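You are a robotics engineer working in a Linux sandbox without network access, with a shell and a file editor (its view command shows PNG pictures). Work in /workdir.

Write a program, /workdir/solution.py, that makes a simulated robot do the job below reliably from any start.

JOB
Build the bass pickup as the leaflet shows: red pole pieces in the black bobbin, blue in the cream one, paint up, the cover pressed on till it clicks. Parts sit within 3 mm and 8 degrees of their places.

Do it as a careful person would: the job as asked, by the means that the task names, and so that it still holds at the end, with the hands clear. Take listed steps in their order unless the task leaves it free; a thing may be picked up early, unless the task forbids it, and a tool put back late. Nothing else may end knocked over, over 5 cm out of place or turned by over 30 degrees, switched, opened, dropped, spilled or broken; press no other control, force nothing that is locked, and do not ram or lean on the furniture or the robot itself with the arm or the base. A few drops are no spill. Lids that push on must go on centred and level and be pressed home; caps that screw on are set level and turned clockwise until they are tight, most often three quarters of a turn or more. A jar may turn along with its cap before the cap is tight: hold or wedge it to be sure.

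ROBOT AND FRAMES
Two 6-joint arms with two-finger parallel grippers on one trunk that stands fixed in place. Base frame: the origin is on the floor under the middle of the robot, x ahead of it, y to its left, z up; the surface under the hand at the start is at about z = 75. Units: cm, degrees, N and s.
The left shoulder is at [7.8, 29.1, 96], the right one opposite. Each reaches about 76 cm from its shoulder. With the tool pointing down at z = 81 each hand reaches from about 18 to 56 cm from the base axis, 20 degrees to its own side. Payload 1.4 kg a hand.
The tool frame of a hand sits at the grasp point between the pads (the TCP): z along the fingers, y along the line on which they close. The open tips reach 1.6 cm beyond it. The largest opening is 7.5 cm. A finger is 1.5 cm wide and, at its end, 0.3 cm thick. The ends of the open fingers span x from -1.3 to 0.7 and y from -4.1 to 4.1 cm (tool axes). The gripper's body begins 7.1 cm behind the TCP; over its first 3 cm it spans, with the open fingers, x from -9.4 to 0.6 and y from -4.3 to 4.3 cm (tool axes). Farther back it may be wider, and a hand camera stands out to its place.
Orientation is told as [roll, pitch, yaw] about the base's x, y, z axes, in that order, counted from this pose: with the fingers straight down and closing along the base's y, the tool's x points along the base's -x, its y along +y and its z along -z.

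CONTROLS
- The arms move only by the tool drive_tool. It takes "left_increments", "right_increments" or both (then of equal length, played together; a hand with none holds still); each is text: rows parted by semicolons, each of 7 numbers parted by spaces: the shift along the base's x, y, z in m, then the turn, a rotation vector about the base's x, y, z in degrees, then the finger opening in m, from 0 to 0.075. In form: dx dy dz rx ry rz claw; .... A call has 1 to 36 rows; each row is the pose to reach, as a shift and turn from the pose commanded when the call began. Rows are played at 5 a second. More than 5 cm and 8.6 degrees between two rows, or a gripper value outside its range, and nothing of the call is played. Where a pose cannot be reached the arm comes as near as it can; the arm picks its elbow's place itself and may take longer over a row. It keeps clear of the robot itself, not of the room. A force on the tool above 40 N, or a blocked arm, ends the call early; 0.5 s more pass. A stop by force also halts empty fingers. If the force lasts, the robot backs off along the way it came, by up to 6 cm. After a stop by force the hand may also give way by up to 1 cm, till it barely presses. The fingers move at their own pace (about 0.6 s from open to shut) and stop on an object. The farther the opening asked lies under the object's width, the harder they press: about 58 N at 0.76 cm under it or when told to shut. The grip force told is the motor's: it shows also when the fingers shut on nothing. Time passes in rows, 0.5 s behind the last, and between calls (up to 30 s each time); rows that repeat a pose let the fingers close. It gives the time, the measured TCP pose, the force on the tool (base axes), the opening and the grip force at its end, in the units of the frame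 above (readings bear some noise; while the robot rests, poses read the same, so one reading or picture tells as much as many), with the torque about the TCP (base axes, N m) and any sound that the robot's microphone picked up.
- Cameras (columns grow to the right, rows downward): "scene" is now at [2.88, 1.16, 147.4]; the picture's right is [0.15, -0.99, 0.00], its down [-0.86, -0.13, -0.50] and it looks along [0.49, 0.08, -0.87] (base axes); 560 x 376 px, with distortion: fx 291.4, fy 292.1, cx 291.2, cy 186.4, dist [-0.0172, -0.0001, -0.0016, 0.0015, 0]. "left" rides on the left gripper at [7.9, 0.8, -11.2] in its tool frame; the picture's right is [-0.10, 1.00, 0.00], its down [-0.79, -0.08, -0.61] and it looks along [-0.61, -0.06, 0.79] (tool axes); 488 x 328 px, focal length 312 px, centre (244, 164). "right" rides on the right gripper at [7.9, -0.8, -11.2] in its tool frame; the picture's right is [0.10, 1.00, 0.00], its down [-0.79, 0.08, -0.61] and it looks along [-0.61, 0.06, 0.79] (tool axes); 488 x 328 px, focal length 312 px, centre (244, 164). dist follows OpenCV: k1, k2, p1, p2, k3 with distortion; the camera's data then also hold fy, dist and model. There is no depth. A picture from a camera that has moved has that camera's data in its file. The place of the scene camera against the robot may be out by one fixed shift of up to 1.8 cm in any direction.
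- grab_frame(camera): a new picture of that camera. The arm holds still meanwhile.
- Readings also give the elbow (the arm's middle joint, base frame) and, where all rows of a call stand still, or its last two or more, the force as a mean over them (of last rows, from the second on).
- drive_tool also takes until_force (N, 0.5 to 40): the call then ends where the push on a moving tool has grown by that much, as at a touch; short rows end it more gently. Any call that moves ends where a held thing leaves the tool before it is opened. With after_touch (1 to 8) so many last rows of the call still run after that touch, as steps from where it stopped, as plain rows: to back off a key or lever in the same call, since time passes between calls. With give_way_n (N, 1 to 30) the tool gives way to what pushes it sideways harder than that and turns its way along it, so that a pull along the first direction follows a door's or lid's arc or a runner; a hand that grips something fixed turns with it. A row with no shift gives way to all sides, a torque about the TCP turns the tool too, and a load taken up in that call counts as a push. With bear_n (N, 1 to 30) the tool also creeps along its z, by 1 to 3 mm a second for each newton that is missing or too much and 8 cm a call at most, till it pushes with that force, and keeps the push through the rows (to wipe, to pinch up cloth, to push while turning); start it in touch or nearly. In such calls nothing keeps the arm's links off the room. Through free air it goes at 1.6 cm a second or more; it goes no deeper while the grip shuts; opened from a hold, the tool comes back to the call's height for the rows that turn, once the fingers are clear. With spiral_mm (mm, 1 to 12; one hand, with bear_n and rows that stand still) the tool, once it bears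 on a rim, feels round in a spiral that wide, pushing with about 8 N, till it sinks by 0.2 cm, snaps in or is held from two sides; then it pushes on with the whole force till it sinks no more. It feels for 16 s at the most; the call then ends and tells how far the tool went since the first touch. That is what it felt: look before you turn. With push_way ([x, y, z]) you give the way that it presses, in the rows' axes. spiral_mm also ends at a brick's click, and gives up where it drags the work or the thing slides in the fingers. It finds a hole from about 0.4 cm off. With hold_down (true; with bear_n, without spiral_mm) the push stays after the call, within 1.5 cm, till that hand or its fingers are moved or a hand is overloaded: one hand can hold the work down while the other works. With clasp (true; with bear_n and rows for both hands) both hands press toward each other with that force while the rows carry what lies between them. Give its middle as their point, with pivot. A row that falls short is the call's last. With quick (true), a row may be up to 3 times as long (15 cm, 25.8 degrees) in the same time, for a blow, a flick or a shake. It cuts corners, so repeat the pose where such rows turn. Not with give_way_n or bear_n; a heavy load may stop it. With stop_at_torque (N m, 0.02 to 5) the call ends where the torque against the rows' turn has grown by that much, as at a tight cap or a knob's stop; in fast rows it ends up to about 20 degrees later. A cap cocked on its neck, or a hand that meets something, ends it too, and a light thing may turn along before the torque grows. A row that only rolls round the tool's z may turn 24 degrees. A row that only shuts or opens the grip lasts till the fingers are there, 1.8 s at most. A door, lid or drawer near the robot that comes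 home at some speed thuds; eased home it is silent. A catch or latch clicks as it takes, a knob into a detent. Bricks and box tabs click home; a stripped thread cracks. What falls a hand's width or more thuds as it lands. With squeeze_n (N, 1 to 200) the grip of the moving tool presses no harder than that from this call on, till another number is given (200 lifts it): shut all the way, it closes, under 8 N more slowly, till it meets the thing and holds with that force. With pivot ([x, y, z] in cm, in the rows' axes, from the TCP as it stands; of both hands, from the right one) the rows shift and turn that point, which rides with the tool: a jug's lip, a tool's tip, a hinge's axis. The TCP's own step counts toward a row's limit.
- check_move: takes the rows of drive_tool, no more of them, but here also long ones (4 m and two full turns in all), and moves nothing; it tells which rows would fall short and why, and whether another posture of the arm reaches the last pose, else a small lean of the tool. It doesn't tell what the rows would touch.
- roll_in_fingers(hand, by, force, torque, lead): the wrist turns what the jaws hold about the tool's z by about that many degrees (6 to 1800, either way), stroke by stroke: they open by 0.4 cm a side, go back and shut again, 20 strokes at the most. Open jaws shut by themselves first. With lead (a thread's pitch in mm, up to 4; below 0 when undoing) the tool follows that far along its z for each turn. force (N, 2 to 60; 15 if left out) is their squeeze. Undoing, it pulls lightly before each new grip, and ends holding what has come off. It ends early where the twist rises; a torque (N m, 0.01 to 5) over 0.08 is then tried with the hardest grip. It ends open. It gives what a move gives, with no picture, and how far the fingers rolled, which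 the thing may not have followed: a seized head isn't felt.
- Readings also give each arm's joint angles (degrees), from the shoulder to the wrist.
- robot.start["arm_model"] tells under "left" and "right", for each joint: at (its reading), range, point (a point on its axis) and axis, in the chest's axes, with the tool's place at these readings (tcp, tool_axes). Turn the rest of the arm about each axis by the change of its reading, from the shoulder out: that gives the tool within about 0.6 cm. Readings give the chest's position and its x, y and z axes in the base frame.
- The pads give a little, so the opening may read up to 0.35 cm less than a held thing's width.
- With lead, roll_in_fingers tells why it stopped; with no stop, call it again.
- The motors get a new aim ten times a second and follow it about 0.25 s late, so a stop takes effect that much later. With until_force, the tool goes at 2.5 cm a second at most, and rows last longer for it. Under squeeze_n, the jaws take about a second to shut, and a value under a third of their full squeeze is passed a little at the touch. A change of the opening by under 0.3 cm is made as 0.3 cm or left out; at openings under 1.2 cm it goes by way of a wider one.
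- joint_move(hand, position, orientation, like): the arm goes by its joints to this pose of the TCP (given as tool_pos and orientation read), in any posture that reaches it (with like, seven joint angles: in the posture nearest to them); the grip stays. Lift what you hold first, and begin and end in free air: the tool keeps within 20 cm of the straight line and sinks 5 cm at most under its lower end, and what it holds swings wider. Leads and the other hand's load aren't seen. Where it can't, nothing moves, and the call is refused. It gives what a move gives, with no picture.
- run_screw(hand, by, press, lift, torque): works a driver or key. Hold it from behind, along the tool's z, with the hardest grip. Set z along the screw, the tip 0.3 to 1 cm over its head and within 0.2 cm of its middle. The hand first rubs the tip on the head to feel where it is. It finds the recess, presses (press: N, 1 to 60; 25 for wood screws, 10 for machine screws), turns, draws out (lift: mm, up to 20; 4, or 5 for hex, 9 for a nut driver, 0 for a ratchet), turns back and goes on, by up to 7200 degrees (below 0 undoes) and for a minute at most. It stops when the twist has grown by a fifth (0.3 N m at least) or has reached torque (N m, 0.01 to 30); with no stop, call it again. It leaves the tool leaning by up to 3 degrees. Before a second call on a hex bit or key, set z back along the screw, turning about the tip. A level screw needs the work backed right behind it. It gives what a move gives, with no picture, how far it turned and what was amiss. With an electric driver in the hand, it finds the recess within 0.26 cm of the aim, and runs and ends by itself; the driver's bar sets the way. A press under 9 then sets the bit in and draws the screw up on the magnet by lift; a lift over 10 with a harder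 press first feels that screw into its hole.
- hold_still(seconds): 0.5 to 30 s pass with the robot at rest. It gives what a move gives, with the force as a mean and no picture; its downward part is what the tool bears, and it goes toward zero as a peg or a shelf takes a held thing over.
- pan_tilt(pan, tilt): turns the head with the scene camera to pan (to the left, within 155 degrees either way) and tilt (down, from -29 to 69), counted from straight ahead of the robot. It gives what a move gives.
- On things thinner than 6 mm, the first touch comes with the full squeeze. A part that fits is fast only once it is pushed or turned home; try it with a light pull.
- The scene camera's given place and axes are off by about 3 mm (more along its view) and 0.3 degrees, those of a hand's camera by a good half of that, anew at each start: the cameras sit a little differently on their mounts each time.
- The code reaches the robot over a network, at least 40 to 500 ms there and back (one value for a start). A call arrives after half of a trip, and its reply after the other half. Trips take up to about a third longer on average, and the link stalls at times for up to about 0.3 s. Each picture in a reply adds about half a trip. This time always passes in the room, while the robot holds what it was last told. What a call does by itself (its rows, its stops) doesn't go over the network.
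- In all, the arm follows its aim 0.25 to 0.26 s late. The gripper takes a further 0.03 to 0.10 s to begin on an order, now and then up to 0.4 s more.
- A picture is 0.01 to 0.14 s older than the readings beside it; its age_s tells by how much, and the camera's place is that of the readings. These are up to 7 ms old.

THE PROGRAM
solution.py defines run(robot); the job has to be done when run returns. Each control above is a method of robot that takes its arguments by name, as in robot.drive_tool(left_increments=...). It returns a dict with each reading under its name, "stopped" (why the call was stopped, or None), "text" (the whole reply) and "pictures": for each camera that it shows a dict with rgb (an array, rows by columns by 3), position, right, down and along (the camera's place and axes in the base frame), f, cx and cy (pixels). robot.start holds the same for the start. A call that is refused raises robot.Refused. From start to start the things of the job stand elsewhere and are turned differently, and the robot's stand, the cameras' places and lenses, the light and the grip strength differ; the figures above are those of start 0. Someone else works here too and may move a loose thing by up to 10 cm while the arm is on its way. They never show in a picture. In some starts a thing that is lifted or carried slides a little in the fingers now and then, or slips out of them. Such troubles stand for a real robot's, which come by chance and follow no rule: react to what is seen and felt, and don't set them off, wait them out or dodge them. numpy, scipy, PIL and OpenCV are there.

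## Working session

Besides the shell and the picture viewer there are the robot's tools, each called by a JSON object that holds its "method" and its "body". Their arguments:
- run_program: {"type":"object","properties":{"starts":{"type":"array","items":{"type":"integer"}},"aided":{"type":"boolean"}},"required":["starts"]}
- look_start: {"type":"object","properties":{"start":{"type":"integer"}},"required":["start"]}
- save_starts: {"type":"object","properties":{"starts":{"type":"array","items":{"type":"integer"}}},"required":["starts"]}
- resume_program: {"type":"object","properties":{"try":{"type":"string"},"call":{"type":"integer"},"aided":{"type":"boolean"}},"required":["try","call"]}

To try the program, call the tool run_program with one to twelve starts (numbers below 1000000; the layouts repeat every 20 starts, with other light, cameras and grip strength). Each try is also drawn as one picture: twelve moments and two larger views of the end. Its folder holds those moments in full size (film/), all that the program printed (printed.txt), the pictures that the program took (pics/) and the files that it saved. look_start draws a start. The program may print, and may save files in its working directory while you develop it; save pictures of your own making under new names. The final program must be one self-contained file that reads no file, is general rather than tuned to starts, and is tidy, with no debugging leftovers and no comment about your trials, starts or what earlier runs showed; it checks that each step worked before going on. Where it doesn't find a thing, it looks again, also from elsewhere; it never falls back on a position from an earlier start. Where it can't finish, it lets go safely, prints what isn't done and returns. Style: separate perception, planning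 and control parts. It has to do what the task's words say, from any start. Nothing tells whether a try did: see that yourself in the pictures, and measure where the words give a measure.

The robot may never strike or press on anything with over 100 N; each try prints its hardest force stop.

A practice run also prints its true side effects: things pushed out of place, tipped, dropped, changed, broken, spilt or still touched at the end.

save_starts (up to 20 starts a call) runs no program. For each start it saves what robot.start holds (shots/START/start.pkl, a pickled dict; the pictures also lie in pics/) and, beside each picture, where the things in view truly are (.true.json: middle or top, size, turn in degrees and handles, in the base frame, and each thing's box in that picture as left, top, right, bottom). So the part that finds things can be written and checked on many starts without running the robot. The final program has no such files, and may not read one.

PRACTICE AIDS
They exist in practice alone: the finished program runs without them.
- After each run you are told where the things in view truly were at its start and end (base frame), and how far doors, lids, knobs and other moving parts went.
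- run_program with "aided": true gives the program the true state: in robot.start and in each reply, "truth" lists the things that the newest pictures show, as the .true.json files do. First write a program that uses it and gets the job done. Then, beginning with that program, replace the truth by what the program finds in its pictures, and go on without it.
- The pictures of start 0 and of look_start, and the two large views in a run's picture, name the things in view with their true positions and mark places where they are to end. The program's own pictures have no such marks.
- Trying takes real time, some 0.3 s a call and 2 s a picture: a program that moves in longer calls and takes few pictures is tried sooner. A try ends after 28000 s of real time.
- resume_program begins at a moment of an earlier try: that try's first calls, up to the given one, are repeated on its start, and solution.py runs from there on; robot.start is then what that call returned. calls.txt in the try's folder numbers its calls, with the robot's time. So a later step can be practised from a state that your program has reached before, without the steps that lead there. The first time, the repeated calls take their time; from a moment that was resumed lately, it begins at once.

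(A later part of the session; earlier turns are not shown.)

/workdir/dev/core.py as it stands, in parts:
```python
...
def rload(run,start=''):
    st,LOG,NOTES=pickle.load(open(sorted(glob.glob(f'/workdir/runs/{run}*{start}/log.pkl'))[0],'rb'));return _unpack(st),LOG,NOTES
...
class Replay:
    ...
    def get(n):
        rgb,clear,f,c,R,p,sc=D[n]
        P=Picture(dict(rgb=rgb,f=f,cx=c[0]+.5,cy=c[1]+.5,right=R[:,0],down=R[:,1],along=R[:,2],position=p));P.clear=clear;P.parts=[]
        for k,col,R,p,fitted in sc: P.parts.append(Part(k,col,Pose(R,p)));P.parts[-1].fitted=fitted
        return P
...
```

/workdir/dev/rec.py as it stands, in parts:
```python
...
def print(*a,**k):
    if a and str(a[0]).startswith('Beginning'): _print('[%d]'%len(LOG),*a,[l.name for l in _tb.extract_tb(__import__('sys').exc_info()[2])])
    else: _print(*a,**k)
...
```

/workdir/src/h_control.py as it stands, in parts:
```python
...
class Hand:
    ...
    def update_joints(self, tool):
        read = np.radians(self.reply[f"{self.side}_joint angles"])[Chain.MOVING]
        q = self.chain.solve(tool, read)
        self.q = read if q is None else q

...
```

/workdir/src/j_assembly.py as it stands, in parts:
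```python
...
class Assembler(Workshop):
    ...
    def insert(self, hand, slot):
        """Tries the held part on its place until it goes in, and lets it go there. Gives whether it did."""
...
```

```bash
cd /workdir && cat src/i_workshop.py src/j_assembly.py src/k_job.py
```

```text
# ======================================================================================
# Control: getting about and looking
# ======================================================================================

class Workshop:
    """Both hands and what they know of the table."""

    # Views of the left half, as x and y of the point in view, distance, yaw and pitch.
    SURVEY = [(-9, 12, 31, 0, 8), (-9, 27, 31, 0, 8), (0, 27, 31, 0, 2), (9, 25, 31, 0, -4), (9, 9, 31, -15, -4),
              (0, 9, 31, -15, 2), (0, 2, 26, -85, 0), (-2, 17, 27, -60, -12), (-1, 20, 28, 65, 0)]
    SEARCH = [(-6, 36, 28, 20, 12), (4, 36, 28, 20, 8), (12, 32, 26, 60, 0), (12, 18, 24, 75, 0), (11, 20, 24, -75, 0),
              (11, 6, 24, -80, 0), (-9, 20, 24, -75, 10), (-9, 3, 24, -80, 10), (0, 0, 22, -20, 20)]

    def __init__(self, robot):
        self.robot = robot
        self.calibration = Calibration(robot.start)
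        self.hands = [Hand(robot, side, self.calibration) for side in SIDES]
        self.scene = Scene()
        self.planner = Planner(self.scene, self.hands)
        self.volume = Volume()
        self.board_found = False

    @staticmethod
    def outward(hand):
        return 1 if hand.side == "left" else -1

    def go_high(self, hand, position, pitch=0.0):
        """Moves high above the table to a place given in the robot's own terms, if it can."""
        x, y, z = position
        q = hand.chain.solve(Pose(tool_axes(0, pitch), (x, y * self.outward(hand), z)))
        if q is not None and hand.chain.margin(q) > 1:
            hand.sweep(q)

    def park(self, hand):
        if hand.parked:
            return
        if hand.calibrated:
            self.travel(hand, self.calibration.board.inv @ Pose(tool_axes(), (22, 42 * self.outward(hand), 100)))
        else:
            self.go_high(hand, (22, 42, 100))
        hand.parked = True

    def travel(self, hand, goal, opening=None):
        """Takes the hand to a pose through free air, with the other hand out of the way."""
        if self.board_found and goal.p[2] < 22:
            self.park(self.hands[hand is self.hands[0]])
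        opening = hand.opening if opening is None else opening
        route = self.planner.route(hand, goal, max(opening, hand.opening, hand.width))
        if route is None:
            raise Trouble(f"no free way for the {hand.side} hand")
        rising, rows = hand.rows_along(route, goal)
        hand.correction, hand.trim = np.zeros(6), hand.TRAIL
        hand.play(rows, [hand.opening] * rising + [opening] * (len(rows) - rising))

    def look(self, hand):
        """A new picture, placed by the landmarks in it. What the hand holds is measured anew;
        an empty hand's calibration is improved."""
        picture = hand.snap()
        if hand.load:
            self.measure_grasp(hand, picture)
        loose = [part.solid() for part in self.scene.parts if not part.fitted]
        fit = self.calibration.observe(hand.side, picture.hiding(loose, 3), hand.q,
                                       self.scene.landmarks(picture.camera.p), learn=not hand.load)
        if np.linalg.norm(picture.camera.p - fit.camera.p) > 0.4 or not fit.good: say('LOOK', fit.matched, fit.shown, tw(picture.camera.twist_to(fit.camera)))
        if fit.good:
            picture.camera = fit.camera
        hand.locate(picture.camera)
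        if hand.load:
            hand.load.pose = hand.pose @ hand.grasp
        return picture

    @staticmethod
    def measure_grasp(hand, picture):
        """Finds the held part in the fingers, also if it has slid."""
        frame = picture.camera @ hand.model.camera_on_hand().inv
        held = hand.load.at(frame @ hand.grasp)
        steady = follow(held, picture, (0.06, 0.02, 0.03, 0.3, 0.3, 0.4), frame, True)
        slid = follow(held, picture, (0.3, 0.05, 0.35, 1 if held.kind == "pole" else 5, 8, 2), frame, True)
        fit = slid if slid.score > steady.score + 6 + 0.05 * slid.shown else steady
        if ALL or fit is slid or fit.share < 0.6 or np.abs(fit.x[:3]).max() > 0.05: say('grasp', 'SLID' * (fit is slid), tw(fit.x), fit.matched, fit.shown, round(getattr(fit, 'paint', 0), 2), round(steady.score), round(slid.score), tw(slid.x), hand.width)
        if not hand.holds or not fit.seen:
            raise Trouble(f"the {hand.load} isn't in the fingers as it should be")
        hand.load.pose, hand.grasp = fit.pose, frame.inv @ fit.pose

    def find_board(self, hand):
        """Looks for a rack from high up, and begins the arm's calibration on it."""
        places = [((x, y, 98), pitch) for y in (18, 11, 24) for x, pitch in ((28, 4), (21, 8), (35, 0))]
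        if self.board_found:
            x, y, _ = self.calibration.board(RACK_AT[SIDES.index(hand.side)] + (0,))
            places.insert(0, ((x - 2, abs(y), 98), 0))
        for number, (position, pitch) in enumerate(places):
            self.go_high(hand, position, pitch)
            picture = Picture(self.robot.grab_frame(camera=hand.side)["pictures"][hand.side])
            hand.update_joints(picture.camera @ hand.model.read_mount.inv)
            if number == 0:
                hand.model.measure_mount([Picture(self.robot.start["pictures"][hand.side]), picture], hand.width)
            picture = picture.without(hand.model.fingers(hand.width))
            fits = [self.calibration.match(hand.side, picture, hand.q, guess)
                    for guess in self.calibration.guesses(hand.side, picture, hand.q)]
            fit = max(fits, key=lambda f: f.matched - 0.4 * f.shown, default=None)
            if fit and fit.share > 0.7 and fit.matched > 90:
                self.calibration.update(hand.side, fit.x, fit.information)
                self.board_found = hand.calibrated = True
                return
        raise Trouble(f"the {hand.side} camera doesn't find the work board")

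    def views(self, hand, shots):
        """Pictures of points, each from about a distance, yaw and pitch, as far as the hand can go there."""
        turns = sorted(itertools.product((0, 15, -15, 30, -30, 50, -50), (0, -8, 8, -16, 16, -26)),
                       key=lambda t: abs(t[0]) / 2.5 + abs(t[1]))
        pictures = []
        for point, distance, yaw, pitch in shots:
            for more_yaw, more_pitch in turns:
                pose = viewpoint(hand, point, distance, tool_axes(yaw + more_yaw, pitch + more_pitch))
                if (comfort(hand, [pose]) > 5 and self.scene.clearance([pose], hand.FULL_OPENING) > 2.0
                        and self.planner.route(hand, pose, hand.FULL_OPENING)):
                    self.travel(hand, pose, hand.FULL_OPENING)
                    pictures.append(self.look(hand))
                    break
        return pictures

    def survey(self, hand, shots):
        """Pictures of this hand's half of the table, from which the arm is calibrated as well."""
        if not hand.calibrated:
            self.park(self.hands[hand is self.hands[0]])
            self.find_board(hand)
        side = self.outward(hand)
        return self.views(hand, [(np.array([x, y * side, 0]), distance, yaw * side, pitch)
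                                 for x, y, distance, yaw, pitch in shots])

    def close_views(self, point, hand=None):
        hand = hand or min(self.hands, key=lambda h: np.linalg.norm(self.calibration.board(point) - h.chain.points[0]))
        ahead = bearing(hand, point)
        return self.views(hand, [(point, 22, ahead + yaw, pitch) for yaw, pitch in ((-75, 8), (0, 12), (75, 8))])

    def take_stock(self, wanted):
        """Finds the wanted parts on the table anew, and looks from elsewhere for those that don't show."""
        pictures = []
        for shots in (self.SURVEY, self.SEARCH):
            for hand in self.hands:
                pictures += self.survey(hand, shots)
            self.scene.parts[:] = [part for part in self.scene.parts if part.fitted]
            if all([self.identify(slot, pictures) for slot in sorted(wanted, key=lambda s: -s.half[0])]):
                break

    def identify(self, like, pictures):
        """Adds one more part of a kind to the scene, with closer looks where it is doubtful."""
        part = self.find(like, pictures)
        for _ in range(2):
            if part and part.sureness < 0.6 and like.kind != "pole":
                pictures += self.close_views(part.middle)
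                part = self.find(like, pictures)
        if part and part.sureness > 0.4:
            self.scene.parts.append(part)
            say('found', str(part), part.middle, round(part.tilt), float(part.sureness))
        return part in self.scene.parts

    def find(self, like, pictures):
        if like.kind == "pole":
            return find_pole(like.colour, pictures, self.scene, self.volume)
        return find_block(like.kind, pictures, self.scene, self.volume)

    def inspect(self, part, hand=None):
        """Measures from close by how a loose part lies."""
        pictures = self.close_views(part.middle, hand)
        self.scene.parts.remove(part)
        found = self.find(part, pictures)
        self.scene.parts.append(part)
        if not found or found.colour != part.colour or found.sureness < 0.45:
            raise Trouble(f"the {part} isn't where it was")
        say('inspected', str(part), found.middle, found.middle - part.middle, round(found.tilt), found.pose.R[:, 2], float(found.sureness))
        part.pose, part.sureness = found.pose, 1.0
# ======================================================================================
# Control: handling the parts
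# ======================================================================================

class Aimer:
    """Chooses where to try next for a hole whose measured place may be a little off."""

    SCATTER = 0.05

    def __init__(self, capture, random):
        self.capture = capture
        self.places = random.normal(size=(400, 2)) * np.repeat([0.04, 0.12], 200)[:, None]
        self.weights = np.ones(len(self.places))
        self.offset = np.zeros(2)

    def missed(self, offset):
        self.weights *= 1 - 0.85 * np.exp(-0.5 * ((self.places - offset) ** 2).sum(1) / self.capture ** 2)
        apart = ((self.places[:, None] - self.places) ** 2).sum(2)
        self.offset = self.places[(np.exp(-0.5 * apart / (self.capture ** 2 + self.SCATTER ** 2)) @ self.weights).argmax()]


class Assembler(Workshop):
    """Takes parts, sets them down and puts them in their places."""

    def track(self, part, picture):
        """Brings a loose part's pose up to date from one picture."""
        nearer = [other.solid() for other in self.scene.parts if other is not part and (
            np.linalg.norm(other.middle - picture.camera.p) < np.linalg.norm(part.middle - picture.camera.p))]
        lean = 1.0 if part.tilt > 3 else 0.2
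        spread = pole_spread(part, 0.25) if part.kind == "pole" else (0.25, 0.25, 0.08, lean, lean, 2)
        fit = follow(part, picture.hiding(nearer), spread)
        say('track', tw(fit.x), fit.matched, fit.shown, round(getattr(fit, 'paint', 0), 2))
        if not fit.seen:
            raise Trouble(f"the {part} isn't where it was")
        part.pose = fit.pose

    def pick(self, part, hand, pose, opening):
        """Grips a loose part with the hand at a pose, and lifts it."""
        grip, up = part.pose.inv @ pose, upward(pose)
        lift = next((h for h in (1.2, 1.6, 2.0, 2.5, 3.0) if self.scene.clearance([pose.shifted(up * h)], opening) > 0.7
                     and (pose(TIP) + up * h)[2] > part.top + 0.5), 3.0)
        self.travel(hand, pose.shifted(up * (lift + 1)), opening)
        aim = pose.shifted(up * lift)
        hand.descend(aim, 1.0)
        self.track(part, self.look(hand))
        hand.learn(aim)
        for _ in range(5):
            aim = part.pose @ grip
            hand.descend(aim, lift)
            self.track(part, self.look(hand))
            error = hand.pose(TIP) - (part.pose @ grip)(TIP)
            say('pick error', error * 10, 'lag', hand.lag * 10)
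            if np.hypot(*error[:2]) < 0.18 and abs(error[2]) < 0.12:
                break
            hand.learn(aim, 0.8)
        else:
            raise Trouble(f"the {hand.side} hand doesn't get to the {part}")
        grasp = hand.pose.inv @ part.pose
        hand.grip(HANDLING[part.kind].squeeze)
        hand.load, hand.grasp = part, self.squared(part, grasp, hand.width)
        self.look(hand)
        hand.shift(up * 2.0, 0.5)
        self.look(hand)

    @staticmethod
    def squared(part, grasp, width):
        """The pose in the hand that the closing fingers push a part into."""
        held = part.at(grasp)
        axis = grasp.R[:, 2 if part.kind == "pole" else 1]
        R = turn_onto(axis, axis * [1, 0, 1]) @ grasp.R
        if part.kind != "pole" and width < 2 * part.half[0] + 0.04:
            R = turn_onto(R[:, 0], EY * np.sign(R[1, 0])) @ R
        return Pose(R, held.middle * [1, 0, 1] + R[:, 2] * part.half[2])

    def let_go(self, hand, opening):
        hand.release(opening)
        hand.shift(upward(hand.pose) * 3.0, 0.6)

    def set_down(self, hand):
        """Puts the held part on a free spot of the board, to be gripped anew."""
        part = hand.load
        goal = self.planner.set_down(hand, part, hand.grasp)
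        if goal is None:
            raise Trouble(f"no room to set the {part} down")
        aim = goal @ hand.grasp.inv
        say('set down', goal.p, round(part.at(goal).tilt), 'pitch', self.planner.standing_pitch(hand.grasp))
        self.travel(hand, aim.shifted(EZ * 2.0))
        hand.descend(aim.shifted(EZ * 0.6), 1.4)
        self.look(hand)
        hand.learn(aim.shifted(EZ * 0.6))
        height = part.at(aim @ hand.grasp).solid().surface()[:, 2].min()
        hand.descend(aim.shifted(-EZ * (height + 0.1)), 1.8)
        self.look(hand)
        say('down', part.solid().surface()[:, 2].min(), round(part.tilt), hand.lag)
        self.let_go(hand, HANDLING[part.kind].opening)
        part.sureness = 0.0

    def put_aside(self, hand):
        """Sets the held part down, by feel alone if it can't be made out in the fingers."""
        try:
            self.look(hand)
            self.set_down(hand)
        except Trouble:
            if hand.load and hand.holds:
                self.travel(hand, self.planner.dropping(hand))
                free_lag = hand.lag
                while hand.lag < free_lag + 0.3 and hand.pose(TIP)[2] > 0.5:
                    hand.shift(-EZ * 0.3, 0.15)
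                self.let_go(hand, HANDLING[hand.load.kind].opening)

    def back_off(self, hand):
        """Opens the fingers and rises from wherever the hand is."""
        for step in (lambda: hand.release(min(hand.width + 0.8, hand.FULL_OPENING)),
                     lambda: hand.shift(EZ * max(0, 8 - hand.pose.p[2]))):
            with contextlib.suppress(Trouble):
                step()

    def insert(self, hand, slot):
        """Tries the held part on its place until it goes in, and lets it go there. Gives whether it did."""
        part, handling = hand.load, HANDLING[slot.kind]
        planned = None
        for each in self.hands:
            each.clicked = False
        for _ in range(14):
            if planned is None or not self.alike(planned, hand.grasp):
                choice, planned = self.planner.insertion(hand, part, hand.grasp, slot), hand.grasp
                if choice is None:
                    return False
                goal, aimer = choice[1], Aimer(handling.capture, self.planner.random)
                free_lag = self.line_up(hand, goal.shifted(EZ * handling.rim))
                continue
            aimed = part.at(goal.shifted(np.r_[aimer.offset, handling.rim]))
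            aim = aimed.pose @ hand.grasp.inv
            hand.descend(aim, 1.7, handling.push)
            picture = self.look(hand)
            sunk, held_up = aimed.top - part.top, hand.lag - free_lag
            say('PECK', (part.foot - slot.foot) * 10, 'sunk', sunk * 10, 'lag', held_up * 10, tw(goal.twist_to(part.pose))[3:], 'aim', aimer.offset * 10)
            landed = picture.on_level(picture.project(part.foot), aimed.foot[2]) if part.kind == "pole" else part.foot
            if sunk > 0.4 * handling.push > held_up and self.lower(hand, slot, goal):
                return True
            if part.kind == "pole" and 0.05 < abs(sunk) < 0.4:
                hand.grasp = hand.pose.inv @ part.pose.shifted(landed - part.foot)
            yaw = part.pose.twist_to(goal)[5] * (part.kind != "pole")
            aimer.missed((landed - slot.foot)[:2])
            miss = (aim @ hand.grasp)((0, 0, -2 * part.half[2])) - landed
            hand.trim = hand.trim + 0.6 * np.r_[miss[:2], 0, 0, 0, yaw]
            say('   ray', (landed - slot.foot)[:2] * 10)
        return False

    @staticmethod
    def alike(grasp, other):
        return np.linalg.norm(grasp.p - other.p) < 0.35 and angle_between(grasp.R[:, 2], other.R[:, 2]) < 4

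    def line_up(self, hand, pose):
        """Learns how the hand must be aimed to bring the held part down on a pose. Gives its lag in free air."""
        self.travel(hand, pose.shifted(EZ * 2.4) @ hand.grasp.inv)
        for height in (1.0, 0.3):
            aim = pose.shifted(EZ * height) @ hand.grasp.inv
            hand.descend(aim, 1.5)
            self.look(hand)
            say('trial', tw(pose.twist_to(hand.load.pose)), 'lag', hand.lag * 10)
            hand.learn(aim)
        return hand.lag

    def lower(self, hand, slot, goal):
        """Takes a part that has entered its place down as far as the fingers allow, and lets it go."""
        part, handling = hand.load, HANDLING[slot.kind]
        height = self.planner.release_height(goal @ hand.grasp.inv, slot, part) or handling.rim - 0.55
        way = part.pose.p[2] - goal.p[2] - height
        if way > 0.1:
            hand.shift(-EZ * way, 0.2)
            self.look(hand)
        say('lowered', height, tw(goal.twist_to(part.pose)), hand.lag * 10, extra(hand.reply))
        if part.pose.p[2] - goal.p[2] > min(height + 0.35, handling.rim - 0.4):
            return False
        self.let_go(hand, handling.release)
        part.pose = goal
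        return True

    def press(self, part, height, force, along=0.0):
        """Pushes a part that sits too high down with the closed finger tips, until it clicks or
        the force is reached. Gives the hand that did it."""
        plan = self.planner.pressing(part, part.pose.p + [0, along, height])
        if plan is None:
            raise Trouble(f"the {part} can't be pressed")
        _, hand, pose = plan
        aim = pose.shifted(EZ * 0.5)
        self.travel(hand, aim.shifted(EZ * 2), 0)
        for _ in range(2):
            hand.descend(aim, 1.5)
            self.look(hand)
            hand.learn(aim)
        above = hand.command
        try:
            while not hand.clicked and hand.push < force and above.p[2] - hand.command.p[2] < 6:
                hand.shift(-EZ * 0.4, 0.2)
                say('press', hand.lag * 10, hand.pose(TIP), hand.reply[hand.side + '_wrist_force'], extra(hand.reply))
        finally:
            hand.play(paced([hand.command, above.shifted(EZ * 2.5)], 0.8))
        return hand


# ======================================================================================
# The job
# ======================================================================================

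class Job(Assembler):
    """Works through the leaflet, checks each step, and begins afresh where one goes wrong."""

    ROUNDS = 12

    def __init__(self, robot):
        super().__init__(robot)
        self.slots = slots()

    @property
    def latched(self):
        return any(hand.clicked for hand in self.hands) and not self.empty_slots()

    def loose(self):
        return [part for part in self.scene.parts if not part.fitted]

    def empty_slots(self):
        fitted = [part for part in self.scene.parts if part.fitted]
        return [slot for slot in self.slots if not any(slot.matches(part, 0.1) for part in fitted)]

    def choose(self, slot):
        """The loose part for a slot: one that was just set down, else the handiest."""
        parts = [part for part in self.loose() if str(part) == str(slot)]
        if not parts:
            raise Trouble(f"no {slot} is to be seen")
        return min(parts, key=lambda part: (part.sureness > 0, part.tilt > 3, np.linalg.norm(part.middle)))

    def take(self, part, slot=None):
        """Picks a part up, if possible so that it can go straight to a slot. Gives the hand."""
        if part.sureness < 0.5 or (part.tilt > 3 and part.sureness < 1):
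            self.inspect(part)
        plan = direct = slot and self.planner.direct(part, slot)
        if plan is None and part.kind == "pole":
            plan = self.planner.raising(part)
        plan = plan or self.planner.any_grip(part)
        if plan is None:
            raise Trouble(f"the {part} can't be gripped")
        _, hand, pose, opening = plan
        say('PLAN', str(part), part.middle, bool(direct), hand.side, plan[0], 'yaw', round(np.degrees(np.arctan2(-pose.R[1, 0], -pose.R[0, 0]))), 'pitch', round(np.degrees(np.arcsin(pose.R[2, 0]))), 'roll', round(np.degrees(np.arcsin(pose.R[2, 1]))), opening)
        self.pick(part, hand, pose, opening)
        return hand

    def fill(self, slot):
        """Brings a part into a slot, by way of new grips where one isn't enough."""
        for _ in range(6):
            part = self.choose(slot)
            hand = self.take(part, slot)
            if self.insert(hand, slot):
                if not self.seat(part, [self.look(hand)], 0.35):
                    raise Trouble(f"the {part} isn't in its place")
                return
            self.set_down(hand)
        raise Trouble(f"the {slot} doesn't go in")

    def seat(self, part, pictures, allowed):
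        """Checks that a part is in its place, and presses it down if it sits too high."""
        height = height_in_place(part, pictures, self.scene)
        if height is not None and height > allowed and part.kind != "cover":
            hand = self.press(part, height, 8)
            height = height_in_place(part, [self.look(hand)], self.scene)
        part.fitted = height is not None and height < (1.0 if part.kind == "cover" else 0.35)
        return part.fitted

    def audit(self):
        """Checks all that has been fitted from several sides. Gives whether all of it is in place."""
        fitted = [part for part in self.scene.parts if part.fitted]
        covers = [part for part in fitted if part.kind == "cover"]
        pictures = self.close_views(EZ) if fitted else []
        return all([self.seat(part, pictures, 0.25) for part in covers or fitted])

    def clear_baseplate(self):
        """Counts loose parts that sit in their places as fitted, and takes others off the baseplate."""
        for slot in self.empty_slots():
            for part in self.loose():
                if slot.matches(part, 0.2):
                    part.pose, part.fitted = slot.pose, True
        for part in sorted(self.loose(), key=lambda p: -p.top):
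            if (np.abs(part.solid().surface()[:, :2]) < np.add(PLATE_HALF, 0.1)).all(1).any():
                self.set_down(self.take(part))

    def latch(self):
        """Presses the cover until it clicks."""
        cover = next(part for part in self.scene.parts if part.kind == "cover")
        for force, along in ((25, 0), (40, 0), (40, 3.0), (40, -3.0)):
            if not self.latched:
                with contextlib.suppress(Trouble):
                    self.press(cover, 0.2, force, along)
        if not self.latched:
            raise Trouble("the cover doesn't click")

    def assemble(self):
        self.audit()
        if self.empty_slots():
            self.take_stock(self.empty_slots())
            self.clear_baseplate()
        for slot in self.empty_slots():
            if slot.kind == "cover" and not self.audit():
                raise Trouble("a fitted part has left its place")
            self.fill(slot)
        self.latch()

    def make_safe(self):
        """Lets go of whatever is held and takes both hands out of the way."""
        for hand in sorted(self.hands, key=lambda h: h.pose.p[2]):
            try:
                if hand.load and hand.holds:
                    self.put_aside(hand)
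                hand.load = None
                self.park(hand)
            except Trouble as trouble:
                say('UNSAFE', trouble)
                self.back_off(hand)

    def work(self):
        for _ in range(self.ROUNDS):
            try:
                self.make_safe()
                self.assemble()
                break
            except Trouble as trouble:
                print(f"Beginning afresh: {trouble}.")
                self.planner.whim += 4
        self.make_safe()
        undone = [f"{slot} not fitted" for slot in self.empty_slots()] + ["cover not latched"] * (not self.latched)
        print("Not done: " + ", ".join(undone) + "." if undone else "The pickup is built.")


def run(robot):
    Job(robot).work()
```

```bash
cd /workdir && cat tmp/log.sh tmp/pics.py tmp/ed.py tmp/r.py; cat dev/replay.py; ls runs/021_start0 | head -20; grep -n "PLAN\|pick error\|Beginning" runs/021_start0/printed.txt | sed -n 1,60p
```

```text
#!/bin/bash
# log.sh run [extra grep -v pattern]
grep -v "  ray\|track\|found\|trial\|in place\|press \|pick error\|lowered\|grasp  ${2:+\|$2}" /workdir/runs/$1*/printed.txt -h | cut -c1-150
import sys; sys.path.insert(0,'/workdir/dev')
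from core import *
# pics.py run cols zoom w h gamma idx...   (call numbers; a-b ranges), crop around the tips
run=sys.argv[1];cols=int(sys.argv[2]);z=float(sys.argv[3]);w,h=int(sys.argv[4]),int(sys.argv[5]);gam=float(sys.argv[6])
st,LOG,N=rload(run);ims=[]
for a in sys.argv[7:]:
    r=[int(x) for x in a.split('-')]
    for i in range(r[0],min(r[-1],len(LOG))+1):
        if LOG[i-1][0]!='grab_frame': continue
        im=cv2.imdecode(list(LOG[i-1][2]['pictures'].values())[0]['rgb'],1)[::-1,::-1,::-1].copy()
        if w<488: im=cv2.getRectSubPix(im,(w,h),(243.5,min(215,327.5-h/2)))
        im=cv2.resize((255*(im/255.)**gam).astype(np.uint8),None,fx=z,fy=z,interpolation=cv2.INTER_CUBIC if z>1 else cv2.INTER_AREA)
        cv2.putText(im,str(i),(3,14),0,0.5,(0,255,255),1);ims.append(im)
tile(ims,cols);print(len(ims))
def sub(f,a,b,n=1):
    f=f if '/' in f else __import__('glob').glob(f'/workdir/src/{f}_*.py')[0]
    s=open(f).read();assert a in s,(f,a);open(f,'w').write(s.replace(a,b,n))
def between(f,a,b,new):
    """replace from start of a up to (not including) b"""
    f=f if '/' in f else __import__('glob').glob(f'/workdir/src/{f}_*.py')[0]
    s=open(f).read();i=s.index(a);j=s.index(b,i+1) if b else len(s);open(f,'w').write(s[:i]+new+s[j:])
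import sys; sys.path.insert(0,'/workdir/dev')
from replay import *
replay(sys.argv[1],int(sys.argv[2]) if sys.argv[2:] else None,code='/workdir/solution.py')
# offline replay of a run's own solution.py (or current build) with hooks
import sys,glob,pickle,re,numpy as np,cv2
sys.path.insert(0,'/workdir/dev')
from core import draw,tile
def replay(run,stop=None,hook=None,code=None,quiet=False):
    d=sorted(glob.glob(f'/workdir/runs/{run}*'))[0];run=d.split('/')[-1]
    n=len(pickle.load(open(d+'/log.pkl','rb'))[1]);stop=stop or n
    src=open(code or d+'/solution.py').read();G={'__name__':'sol'}
    open('/workdir/tmp/_replay.py','w').write(src);exec(compile(src,'/workdir/tmp/_replay.py','exec'),G);G['RESUME']=(run,stop)
    class End(BaseException): pass
    class Dummy:
        start=None
        class Refused(Exception): pass
        def __getattr__(s,n):
            def g(**k): raise End()
            return g
    if hook: hook(G)
    R=G['Rec'](Dummy())
    if not quiet: G['QUIET'][0]=0
    try: G.get('experiment',G['_run'])(R)
    except End: pass
    return G
calls.txt
film
film.png
log.pkl
pics
printed.txt
solution.py
13:[45] PLAN black bobbin [ 0.22 14.72  0.6 ] True left 2.59 yaw -90 pitch 0 roll 0 3.6
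16:[51] pick error [-0.53  0.76 -0.35] lag 0.57
23:[73] PLAN cream bobbin [-6.18 29.51  0.18] True left 7.16 yaw 108 pitch 7 roll 2 3.6
26:[78] pick error [-0.16  0.49 -1.38] lag 23.93
28:[80] pick error [-0.32 -0.82 -0.17] lag 24.0
36:[97] PLAN red pole [-4.95  6.92  1.05] True left 6.53 yaw -40 pitch 0 roll 0 2.3
39:[102] pick error [0.65 0.43 1.19] lag 25.75
46:[118] PLAN red pole [12.27 18.62  0.05] True left 9.85 yaw -6 pitch -30 roll 0 2.3
49:[123] pick error [0.27 0.57 0.04] lag 24.18
63:[145] PLAN red pole [-2.27 22.51  1.05] True left 1.34 yaw 1 pitch 0 roll 0 2.3
66:[150] pick error [-0.34  0.85 -1.18] lag 24.99
72:[166] PLAN red pole [-11.    28.63   0.05] True left 8.08 yaw 28 pitch 0 roll 0 2.3
74:[169] Beginning afresh: the red pole isn't where it was. ['work', 'assemble', 'fill', 'take', 'pick', 'track']
96:[216] PLAN red pole [-10.96  28.73   0.05] True left 10.5 yaw 13 pitch 0 roll 0 2.3
99:[222] Beginning afresh: the red pole isn't where it was. ['work', 'assemble', 'fill', 'take', 'pick', 'track']
131:[311] Beginning afresh: the red pole isn't where it was. ['work', 'assemble', 'fill', 'take', 'inspect']
153:[356] PLAN red pole [-11.03  28.65   0.05] True left 17.73 yaw -2 pitch 12 roll 0 2.3
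155:[360] Beginning afresh: the red pole isn't where it was. ['work', 'assemble', 'fill', 'take', 'pick', 'track']
185:[426] Beginning afresh: the black bobbin can't be gripped. ['work', 'assemble', 'clear_baseplate', 'take']
205:[477] PLAN red pole [-11.    28.65   0.05] True left 10.54 yaw 28 pitch 0 roll 0 2.3
208:[482] Beginning afresh: the red pole isn't where it was. ['work', 'assemble', 'fill', 'take', 'pick', 'track']
233:[536] Beginning afresh: the red pole can't be gripped. ['work', 'assemble', 'fill', 'take']
259:[590] PLAN red pole [-11.    28.64   0.05] True left 16.76 yaw 28 pitch 12 roll 0 2.3
261:[594] Beginning afresh: the red pole isn't where it was. ['work', 'assemble', 'fill', 'take', 'pick', 'track']
300:[708] Beginning afresh: no black bobbin is to be seen. ['work', 'assemble', 'fill', 'choose']
325:[770] PLAN red pole [-11.    28.58   0.05] True left 25.24 yaw 28 pitch 12 roll 0 1.7
327:[773] Beginning afresh: the red pole isn't where it was. ['work', 'assemble', 'fill', 'take', 'pick', 'track']
349:[817] PLAN red pole [-11.01  28.63   0.05] True left 23.07 yaw 58 pitch 12 roll 0 2.3
352:[823] pick error [ 3.55  1.69 35.49] lag 85.45
354:[825] pick error [ 5.18  3.41 34.73] lag 111.89
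356:[827] pick error [ 5.41  3.79 34.4 ] lag 139.23
358:[829] pick error [ 3.18  1.15 34.43] lag 166.64
360:[831] pick error [ 3.22  1.11 34.4 ] lag 193.95
361:[831] Beginning afresh: the left hand doesn't get to the red pole. ['work', 'assemble', 'fill', 'take', 'pick']
400:[944] Beginning afresh: no red pole is to be seen. ['work', 'assemble', 'fill', 'choose']
```

```bash
cd /workdir && sed -n 13,30p runs/021_start0/printed.txt | cut -c1-200; cat > tmp/t1.py <<'E'
import sys; sys.path.insert(0,'/workdir/dev')
from core import *
st,LOG,N=rload(sys.argv[1])
for i in range(int(sys.argv[2]),int(sys.argv[3])+1):
    n,k,r=LOG[i-1]
    if isinstance(r,tuple): print(i,n,r);continue
    side='left' if ('left_increments' in k or k.get('camera')=='left') else 'right'
    ex=[l for l in r['text'].split('\n') if not l.startswith(('time','left_','right_','chest','left joints','right joints'))]
    t=k.get(side+'_increments')
    if n=='drive_tool': print(i,side,len(t.split(';')),np.round(np.array(t.split(';')[-1].split(),float)*[100,100,100,1,1,1,100],1),r[side+'_tool_pos'],r[side+'_orientation'],r[side+'_wrist_force'],ex)
E
python3 tmp/t1.py 021_start0 56 80 | cut -c1-420
```

```text
[45] PLAN black bobbin [ 0.22 14.72  0.6 ] True left 2.59 yaw -90 pitch 0 roll 0 3.6
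[49] track [ 0.1  0.4  0.6 -0.   0.  -0.2] 156 217 0
[51] track [ 0.2 -0.3 -0.6  0.   0.   0.2] 163 217 0
[51] pick error [-0.53  0.76 -0.35] lag 0.57
[58] trial [-1.6  1.3  8.8  0.3 -0.6  0.2] lag 1.37
[60] trial [-1.  -1.2  3.4 -0.3  0.1 -0. ] lag 1.85
[62] PECK [-0.01 -0.39 10.24] sunk 5.65 lag 0.03 [-0.1  0.2  0.2] aim [0. 0.]
[64] lowered 0.1 [ 0.  -0.5  1.1 -0.1  0.1  0.1] 2.03 ['head pan, tilt: [8.8, 60.0]']
[67] in place black bobbin [-0.1  0.1 -0.7 -1.4 -0.3  0. ] 170 217 0
[73] inspected cream bobbin [-6.18 29.51  0.18] [-0.03  0.03  0.01] 7 [0.   0.12 0.99] 0.87
[73] PLAN cream bobbin [-6.18 29.51  0.18] True left 7.16 yaw 108 pitch 7 roll 2 3.6
[76] track [-0.4  0.1  0.4 -0.  -0.1 -0.1] 167 170 0
[78] track [ 0.1 -0.   0.3  0.2 -0.2  0.1] 210 217 0
[78] pick error [-0.16  0.49 -1.38] lag 23.93
[80] track [-0.1  0.1 -0.1  0.  -0.2 -0. ] 203 217 0
[80] pick error [-0.32 -0.82 -0.17] lag 24.0
[84] LOOK 14 14 [ 0.5  1.   0.1  0.1 -0.2  0.1]
[88] grasp  [0.7 0.1 0.1 0.  0.1 0.2] 140 174 0 78 81 [0.6 0.1 0.3 0.9 0.1 0.2] 2.28
56 left 7 [  0.8 -14.5   2.3   1.   -0.5  -0.    0. ] [30.53, 7.44, 82.17] [-0.7, -0.8, -94.6] [-3.7, 5.0, 0.2] ['head pan, tilt: [8.8, 60.0]']
57 left 12 [-0.   0.  -1.6 -0.  -0.  -0.   0. ] [30.49, 7.88, 80.56] [-0.3, 0.4, -93.7] [-0.2, -0.6, 1.8] ['head pan, tilt: [8.8, 60.0]']
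59 left 13 [ 0.2 -0.1 -0.6 -0.3  0.6 -0.2  0. ] [30.57, 7.63, 80.03] [-1.0, -0.1, -94.0] [-1.2, 1.8, 2.3] ['head pan, tilt: [8.8, 60.0]']
61 left 18 [ 0.1  0.1 -0.9  0.3 -0.1  0.   0. ] [30.63, 7.74, 79.14] [-1.1, 0.2, -93.9] [-2.1, 1.7, 2.6] ['head pan, tilt: [8.8, 60.0]']
63 left 5 [ 0.   0.  -0.9  0.   0.   0.   0. ] [30.62, 7.73, 78.23] [-1.1, 0.2, -93.9] [-0.1, -0.3, 2.8] ['head pan, tilt: [8.8, 60.0]']
65 left 4 [0.  0.  0.  0.  0.  0.  2.8] [30.61, 7.71, 78.18] [-1.1, 0.2, -93.9] [-0.5, 0.6, 2.7] ['head pan, tilt: [8.8, 60.0]']
66 left 6 [ 0.  -0.   3.   0.   0.   0.   2.8] [30.81, 7.6, 80.74] [-1.1, 0.2, -93.8] [1.2, -1.2, -2.4] ['head pan, tilt: [8.8, 60.0]']
68 left 12 [-6.7 28.4  4.   7.5  2.2 38.5  7.5] [24.02, 36.05, 84.68] [-1.2, 7.3, -55.0] [0.7, -0.2, -1.6] ['head pan, tilt: [8.8, 60.0]']
70 left 15 [ 0.8  1.8  0.   1.6  5.  75.   7.5] [24.84, 38.11, 84.89] [-1.2, 12.2, 18.7] [-3.6, -2.1, 0.7] ['head pan, tilt: [8.8, 60.0]']
72 left 15 [-1.9  0.3  0.1  4.  -1.4 74.9  7.5] [22.68, 38.35, 85.06] [0.2, 8.7, 93.9] [2.9, 2.3, -0.3] ['head pan, tilt: [8.8, 60.0]']
74 left 4 [ 0.1 -1.  -4.6  1.   2.7  9.4  3.6] [22.66, 37.42, 82.84] [1.4, 8.7, 98.7] [2.4, 2.3, 0.7] ["left hand out of reach, approached as far as the arm can: row 3 (row 3: the arm would meet the robot's body; short by 2.5 cm and 5.0 degrees)", 'head pan, tilt: [8.8, 60.0]']
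75 left 11 [-0.  -0.  -1.2 -0.   0.   0.   3.6] [22.79, 37.8, 81.9] [1.7, 7.8, 99.3] [0.3, -0.7, 2.4] ['head pan, tilt: [8.8, 60.0]']
77 left 13 [-0.1 -0.5 -4.3  0.7  0.7  5.   3.6] [22.65, 37.37, 77.48] [2.3, 7.3, 104.3] [0.3, 0.8, 3.2] ['head pan, tilt: [8.8, 60.0]']
79 left 15 [ 0.  -0.   0.1  0.4 -0.2  0.   3.6] [22.6, 37.27, 77.6] [1.8, 6.7, 104.5] [0.0, -1.2, 2.1] ['head pan, tilt: [8.8, 60.0]']
```

View /workdir/runs/021_start0/film.png

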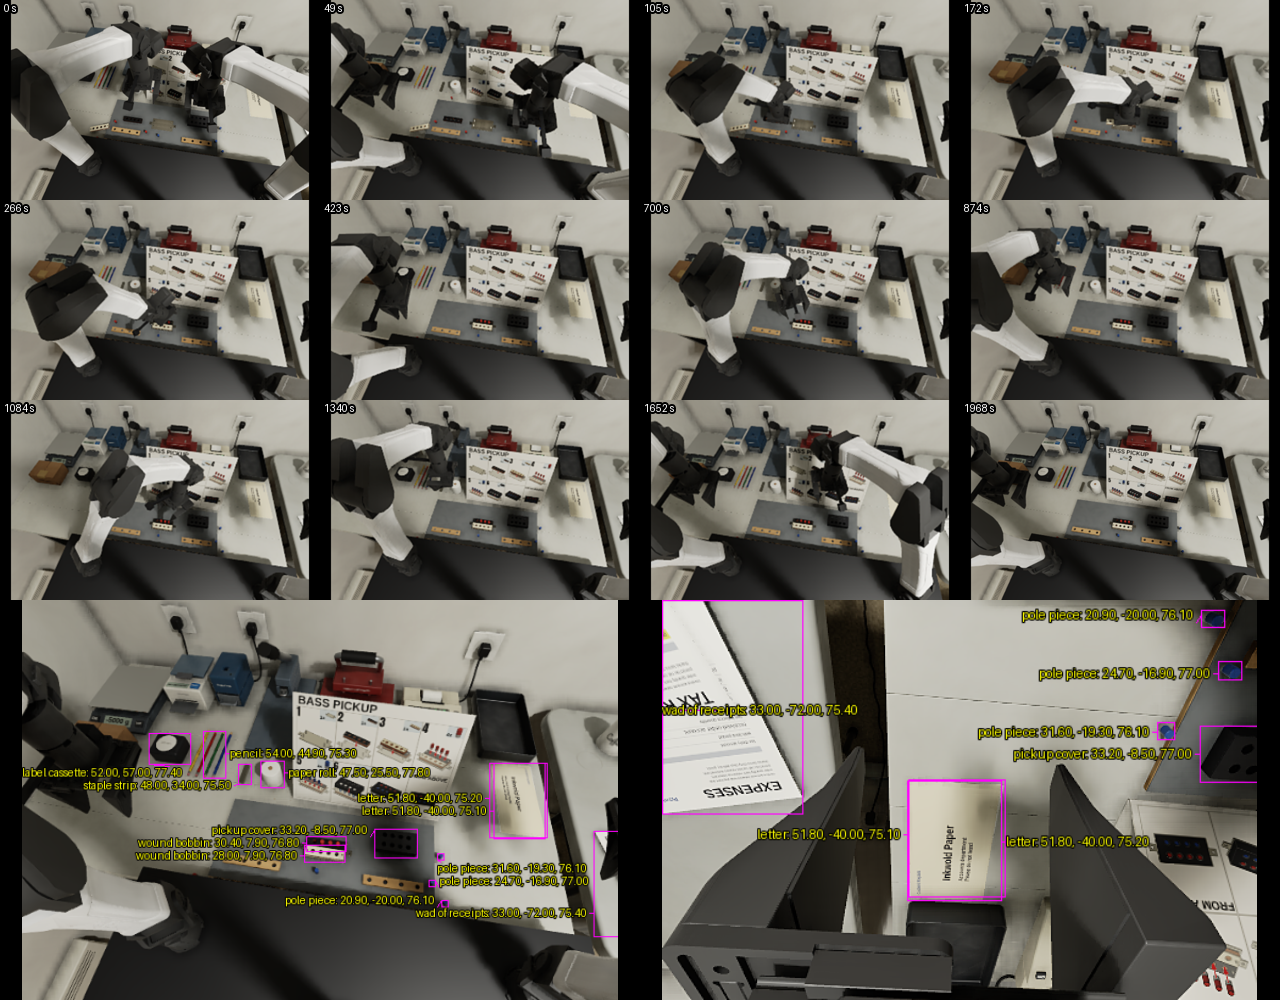

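```bash
cd /workdir && cat > tmp/t2.py <<'E'
import sys,glob,collections,re; sys.path.insert(0,'/workdir/dev')
from core import *
for d in sorted(glob.glob('/workdir/runs/'+sys.argv[1]+'*')):
    try: st,LOG,N=rload(d.split('/')[-1])
    except Exception as e: continue
    for i,(n,k,r) in enumerate(LOG):
        if isinstance(r,tuple): print(d[-12:],i+1,n,r);continue
        ex=[l for l in r['text'].split('\n') if 'reach' in l or 'short' in l]
        side='left' if 'left_increments' in k else 'right'
        if ex: print(d[-12:],i+1,r[side+'_tool_pos'],r[side+'_orientation'],r[side+'_joint angles'],re.sub('.*can: ','',ex[0])[:110])
E
python3 tmp/t2.py 02 | head -40; python3 - <<'E'
import sys; sys.path.insert(0,'/workdir/dev')
from core import *
st,LOG,N=rload('021_start0')
for s in ('left','right'):
  m=st['arm_model'][s]
  for k in m: print(s,k,m[k])
E
```

```text
s/021_start0 74 [22.66, 37.42, 82.84] [1.4, 8.7, 98.7] [-41.7, 2.3, 0.0, 142.1, 41.6, 83.4, 56.5] row 3 (row 3: the arm would meet the robot's body; short by 2.5 cm and 5.0 degrees)
s/021_start0 167 [21.88, 28.01, 83.1] [-1.0, 2.0, -15.2] [8.3, -1.6, 0.0, 143.1, 40.6, 89.3, -6.9] row 14 (row 14: the arm would meet the robot's body; short by 0.5 cm and 2.0 degrees)
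s/021_start0 171 [27.01, 31.7, 102.91] [-0.5, 0.2, -49.1] [3.7, -5.8, 0.0, 98.9, 87.3, 89.8, -45.3] row 5 (row 5: joint 4 at its end (1 is at the shoulder); short by 0.8 cm and 3.0 degrees)
s/021_start0 173 [27.03, 32.14, 102.99] [-0.3, 0.0, -48.2] [2.6, -5.8, 0.0, 98.7, 87.4, 89.8, -45.7] row 2 (row 2: joint 4 at its end (1 is at the shoulder); short by 0.8 cm and 2.0 degrees)
s/021_start0 178 [19.89, 32.02, 101.29] [3.0, 2.9, 3.3] [-4.3, -16.2, 0.0, 111.6, 87.5, 93.0, -1.0] row 20 (row 20: joint 4 at its end (1 is at the shoulder); short by 0.8 cm and 3.0 degrees)
s/021_start0 180 [19.86, 32.47, 101.31] [3.0, 3.0, 3.4] [-5.7, -16.1, 0.0, 111.4, 87.5, 93.1, -2.3] row 2 (row 2: joint 4 at its end (1 is at the shoulder); short by 0.9 cm and 0.0 degrees)
s/021_start0 182 [19.97, 32.45, 101.43] [3.0, 2.8, 3.2] [-5.5, -16.1, 0.0, 111.2, 87.5, 93.1, -2.3] row 1 (row 1: joint 4 at its end (1 is at the shoulder); short by 0.4 cm and 0.0 degrees)
s/021_start0 184 [20.01, 32.37, 101.41] [3.0, 2.7, 3.0] [-5.3, -16.1, 0.0, 111.1, 87.6, 93.1, -2.3] row 1 (row 1: joint 4 at its end (1 is at the shoulder); short by 0.5 cm and 0.0 degrees)
s/021_start0 186 [19.9, 32.38, 101.47] [3.0, 2.5, 3.1] [-5.4, -16.4, 0.0, 111.2, 87.6, 93.1, -2.3] row 1 (row 1: joint 4 at its end (1 is at the shoulder); short by 0.5 cm and 0.0 degrees)
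s/021_start0 188 [19.75, 32.48, 101.48] [3.0, 2.3, 3.5] [-5.8, -16.9, 0.0, 111.5, 87.6, 93.1, -2.3] row 1 (row 1: joint 4 at its end (1 is at the shoulder); short by 0.4 cm and 0.0 degrees)
s/021_start0 190 [19.67, 32.65, 101.48] [3.0, 2.2, 4.0] [-6.4, -17.1, 0.0, 111.6, 87.6, 93.1, -2.5] row 1 (row 1: joint 4 at its end (1 is at the shoulder); short by 0.5 cm and 0.0 degrees)
s/021_start0 192 [19.51, 33.0, 101.46] [3.1, 2.1, 5.4] [-8.0, -17.4, 0.0, 111.8, 87.6, 93.1, -2.6] row 2 (row 2: joint 4 at its end (1 is at the shoulder); short by 0.4 cm and 1.0 degrees)
s/021_start0 193 [19.41, 33.39, 101.48] [3.1, 2.0, 6.9] [-9.6, -17.5, 0.0, 111.8, 87.6, 93.2, -2.6] row 2 (row 2: joint 4 at its end (1 is at the shoulder); short by 0.5 cm and 1.0 degrees)
s/021_start0 195 [19.39, 33.38, 101.49] [3.2, 1.9, 7.5] [-9.6, -17.5, 0.0, 111.8, 87.6, 93.3, -2.1] row 2 (row 2: joint 4 at its end (1 is at the shoulder); short by 0.5 cm and 2.0 degrees)
s/021_start0 198 [19.54, 33.47, 101.26] [3.1, 2.7, 8.9] [-10.2, -16.5, 0.0, 111.8, 87.4, 93.2, -1.3] row 7 (row 7: joint 4 at its end (1 is at the shoulder); short by 1.0 cm and 3.0 degrees)
s/021_start0 218 [19.34, 32.99, 101.25] [3.3, 2.5, 8.7] [-8.6, -17.3, 0.0, 112.4, 87.4, 93.3, 0.0] row 2 (row 2: joint 4 at its end (1 is at the shoulder); short by 0.9 cm and 1.0 degrees)
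s/021_start0 221 [18.53, 34.41, 91.34] [2.6, 2.4, 9.8] [-14.4, -17.5, 0.0, 135.1, 64.6, 92.8, -4.6] row 7 (row 7: the arm would meet the robot's body; short by 3.0 cm and 1.0 degrees)
s/021_start0 223 [19.24, 32.66, 100.98] [4.0, 2.9, 8.9] [-7.1, -17.4, 0.0, 113.1, 87.2, 93.9, 1.8] row 12 (row 12: joint 4 at its end (1 is at the shoulder); short by 0.9 cm and 0.0 degrees)
s/021_start0 224 [19.32, 32.79, 101.09] [4.1, 2.8, 9.2] [-7.5, -17.1, 0.0, 112.7, 87.4, 94.0, 1.7] row 1 (row 1: joint 4 at its end (1 is at the shoulder); short by 2.5 cm and 3.0 degrees)
s/021_start0 225 [19.24, 32.36, 101.02] [4.2, 3.0, 9.4] [-6.2, -17.2, 0.0, 113.0, 87.4, 94.0, 3.2] row 2 (row 2: joint 4 at its end (1 is at the shoulder); short by 1.0 cm and 1.0 degrees)
s/021_start0 227 [19.07, 32.89, 101.0] [4.4, 2.9, 12.0] [-8.4, -17.5, 0.0, 113.1, 87.5, 94.2, 3.6] row 3 (row 3: joint 4 at its end (1 is at the shoulder); short by 0.5 cm and 2.0 degrees)
s/021_start0 228 [19.05, 33.27, 101.08] [4.4, 2.7, 13.6] [-10.0, -17.5, 0.0, 112.9, 87.5, 94.2, 3.6] row 1 (row 1: joint 4 at its end (1 is at the shoulder); short by 0.4 cm and 1.0 degrees)
s/021_start0 230 [18.89, 33.69, 101.17] [4.4, 2.2, 15.3] [-11.9, -17.9, 0.0, 112.9, 87.5, 94.3, 3.5] row 2 (row 2: joint 4 at its end (1 is at the shoulder); short by 0.6 cm and 1.0 degrees)
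s/021_start0 235 [15.91, 28.54, 98.81] [1.7, 8.0, -5.5] [8.9, -21.0, 0.0, 121.7, 87.4, 91.2, 3.3] row 4 (row 4: joint 4 at its end (1 is at the shoulder); short by 1.0 cm and 0.0 degrees)
s/021_start0 237 [15.81, 28.24, 98.8] [1.7, 8.0, -6.5] [10.4, -21.0, 0.0, 121.7, 87.4, 91.2, 3.9] row 2 (row 2: joint 4 at its end (1 is at the shoulder); short by 0.9 cm and 0.0 degrees)
s/021_start0 239 [15.79, 28.15, 98.85] [1.8, 7.9, -6.4] [10.8, -21.1, 0.0, 121.7, 87.5, 91.2, 4.3] row 1 (row 1: joint 4 at its end (1 is at the shoulder); short by 0.4 cm and 0.0 degrees)
s/021_start0 241 [15.58, 28.0, 98.78] [1.8, 7.8, -6.7] [11.6, -21.7, 0.0, 122.1, 87.5, 91.2, 4.8] row 1 (row 1: joint 4 at its end (1 is at the shoulder); short by 0.4 cm and 0.0 degrees)
s/021_start0 243 [15.52, 28.04, 98.77] [1.9, 7.7, -6.4] [11.5, -21.9, 0.0, 122.3, 87.5, 91.2, 5.0] row 1 (row 1: joint 4 at its end (1 is at the shoulder); short by 0.5 cm and 0.0 degrees)
s/021_start0 245 [15.33, 28.14, 98.68] [1.9, 7.8, -6.0] [11.1, -22.3, 0.0, 122.7, 87.5, 91.2, 5.0] row 1 (row 1: joint 4 at its end (1 is at the shoulder); short by 0.5 cm and 0.0 degrees)
s/021_start0 247 [15.25, 28.39, 98.66] [2.0, 7.8, -4.6] [9.7, -22.6, 0.0, 123.0, 87.5, 91.3, 5.0] row 2 (row 2: joint 4 at its end (1 is at the shoulder); short by 0.6 cm and 2.0 degrees)
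s/021_start0 272 [19.12, 42.3, 102.13] [3.0, 4.1, 14.6] [-34.5, -8.4, 0.0, 103.8, 87.4, 94.2, -19.9] row 3 (row 3: joint 4 at its end (1 is at the shoulder); short by 0.6 cm and 3.0 degrees)
s/021_start0 274 [19.1, 42.32, 102.18] [3.1, 3.8, 14.8] [-34.6, -8.6, 0.0, 103.8, 87.4, 94.2, -19.8] row 1 (row 1: joint 4 at its end (1 is at the shoulder); short by 0.5 cm and 0.0 degrees)
s/021_start0 276 [18.97, 42.36, 102.31] [3.2, 3.5, 15.1] [-34.9, -9.0, 0.0, 103.8, 87.4, 94.2, -19.8] row 1 (row 1: joint 4 at its end (1 is at the shoulder); short by 0.5 cm and 0.0 degrees)
s/021_start0 278 [18.53, 42.5, 102.41] [3.6, 3.3, 14.6] [-35.5, -9.9, 0.0, 104.3, 87.5, 94.6, -20.9] row 2 (row 2: joint 4 at its end (1 is at the shoulder); short by 0.9 cm and 1.0 degrees)
s/021_start0 281 [18.76, 42.33, 102.17] [3.3, 3.7, 15.5] [-35.1, -9.3, 0.0, 104.5, 87.3, 94.3, -19.7] row 6 (row 6: joint 4 at its end (1 is at the shoulder); short by 1.0 cm and 2.0 degrees)
s/021_start0 286 [15.66, 30.65, 94.71] [2.8, 5.9, -35.9] [14.2, -27.2, 0.0, 133.9, 77.6, 94.8, -21.7] row 18 (row 18: the arm would meet the robot's body; short by 1.3 cm and 4.0 degrees)
s/021_start0 288 [15.68, 30.71, 94.72] [2.9, 5.9, -36.2] [14.2, -27.3, 0.0, 134.0, 77.7, 94.9, -22.0] row 1 (row 1: the arm would meet the robot's body; short by 0.3 cm and 1.0 degrees)
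s/021_start0 290 [15.69, 30.71, 94.73] [2.9, 5.9, -36.2] [14.2, -27.3, 0.0, 133.9, 77.7, 94.9, -22.0] row 1 (row 1: the arm would meet the robot's body; short by 0.5 cm and 1.0 degrees)
s/021_start0 292 [15.69, 30.71, 94.73] [2.9, 5.9, -36.2] [14.2, -27.3, 0.0, 133.9, 77.7, 94.9, -22.0] row 1 (row 1: the arm would meet the robot's body; short by 0.6 cm and 0.0 degrees)
s/021_start0 306 [20.48, -10.03, 87.1] [1.5, 8.8, 74.0] [57.6, 17.2, 0.0, 112.5, 59.1, 91.0, -16.2] row 9 (row 9: the arm would meet the robot's body; short by 0.6 cm and 1.0 degrees)
left at [27.77, 9.98, 0.0, 95.32, 74.25, 89.67, 27.34]
left range [[-148.0, 173.0], [-88.0, 118.0], [0.0, 0.0], [2.0, 175.0], [-88.0, 88.0], [2.0, 178.0], [-118.0, 118.0]]
left point [[6.0, 30.0, -4.09], [7.77, 29.07, 0.0], [7.77, 29.07, 0.0], [11.82, 26.93, 26.0], [34.13, 15.18, 25.32], [37.67, 13.32, 17.95], [34.2, 15.13, 14.39]]
left axis [[0.0, 0.0, -1.0], [0.466, 0.8848, 0.0], [0.0, 0.0, 0.0], [0.466, 0.8848, 0.0], [0.466, 0.8848, 0.0], [0.8848, -0.466, 0.0078], [-0.0042, 0.0088, 1.0]]
left slides [False, False, False, False, False, False, False]
left tcp [29.85, 15.05, 1.27]
left tool_axes [[-1.0, 0.0076, -0.0043], [0.0077, 0.9999, -0.0087], [0.0042, -0.0088, -1.0]]
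right at [43.65, 16.1, 0.0, 87.69, 75.79, 90.51, 43.19]
right range [[-148.0, 173.0], [-88.0, 118.0], [0.0, 0.0], [2.0, 175.0], [-88.0, 88.0], [2.0, 178.0], [-118.0, 118.0]]
right point [[6.0, -30.0, -4.09], [7.45, -28.62, 0.0], [7.45, -28.62, 0.0], [12.74, -23.56, 25.36], [31.0, -6.15, 25.35], [33.89, -3.39, 17.98], [31.08, -6.12, 14.42]]
right axis [[0.0, 0.0, 1.0], [-0.6902, 0.7236, 0.0], [0.0, 0.0, 0.0], [-0.6902, 0.7236, 0.0], [-0.6902, 0.7236, 0.0], [-0.7236, -0.6902, -0.0072], [0.0114, -0.0015, -0.9999]]
right slides [False, False, False, False, False, False, False]
right tcp [26.83, -6.18, 1.27]
right tool_axes [[-0.9999, -0.008, -0.0113], [-0.008, 1.0, -0.0016], [0.0114, -0.0015, -0.9999]]Traceback (most recent call last):
  File "/workdir/tmp/t2.py", line 10, in <module>
    if ex: print(d[-12:],i+1,r[side+'_tool_pos'],r[side+'_orientation'],r[side+'_joint angles'],re.sub('.*can: ','',ex[0])[:110])
           ~~~~~^^^^^^^^^^^^^^^^^^^^^^^^^^^^^^^^^^^^^^^^^^^^^^^^^^^^^^^^^^^^^^^^^^^^^^^^^^^^^^^^^^^^^^^^^^^^^^^^^^^^^^^^^^^^^^^^^
BrokenPipeError: [Errno 32] Broken pipe
```

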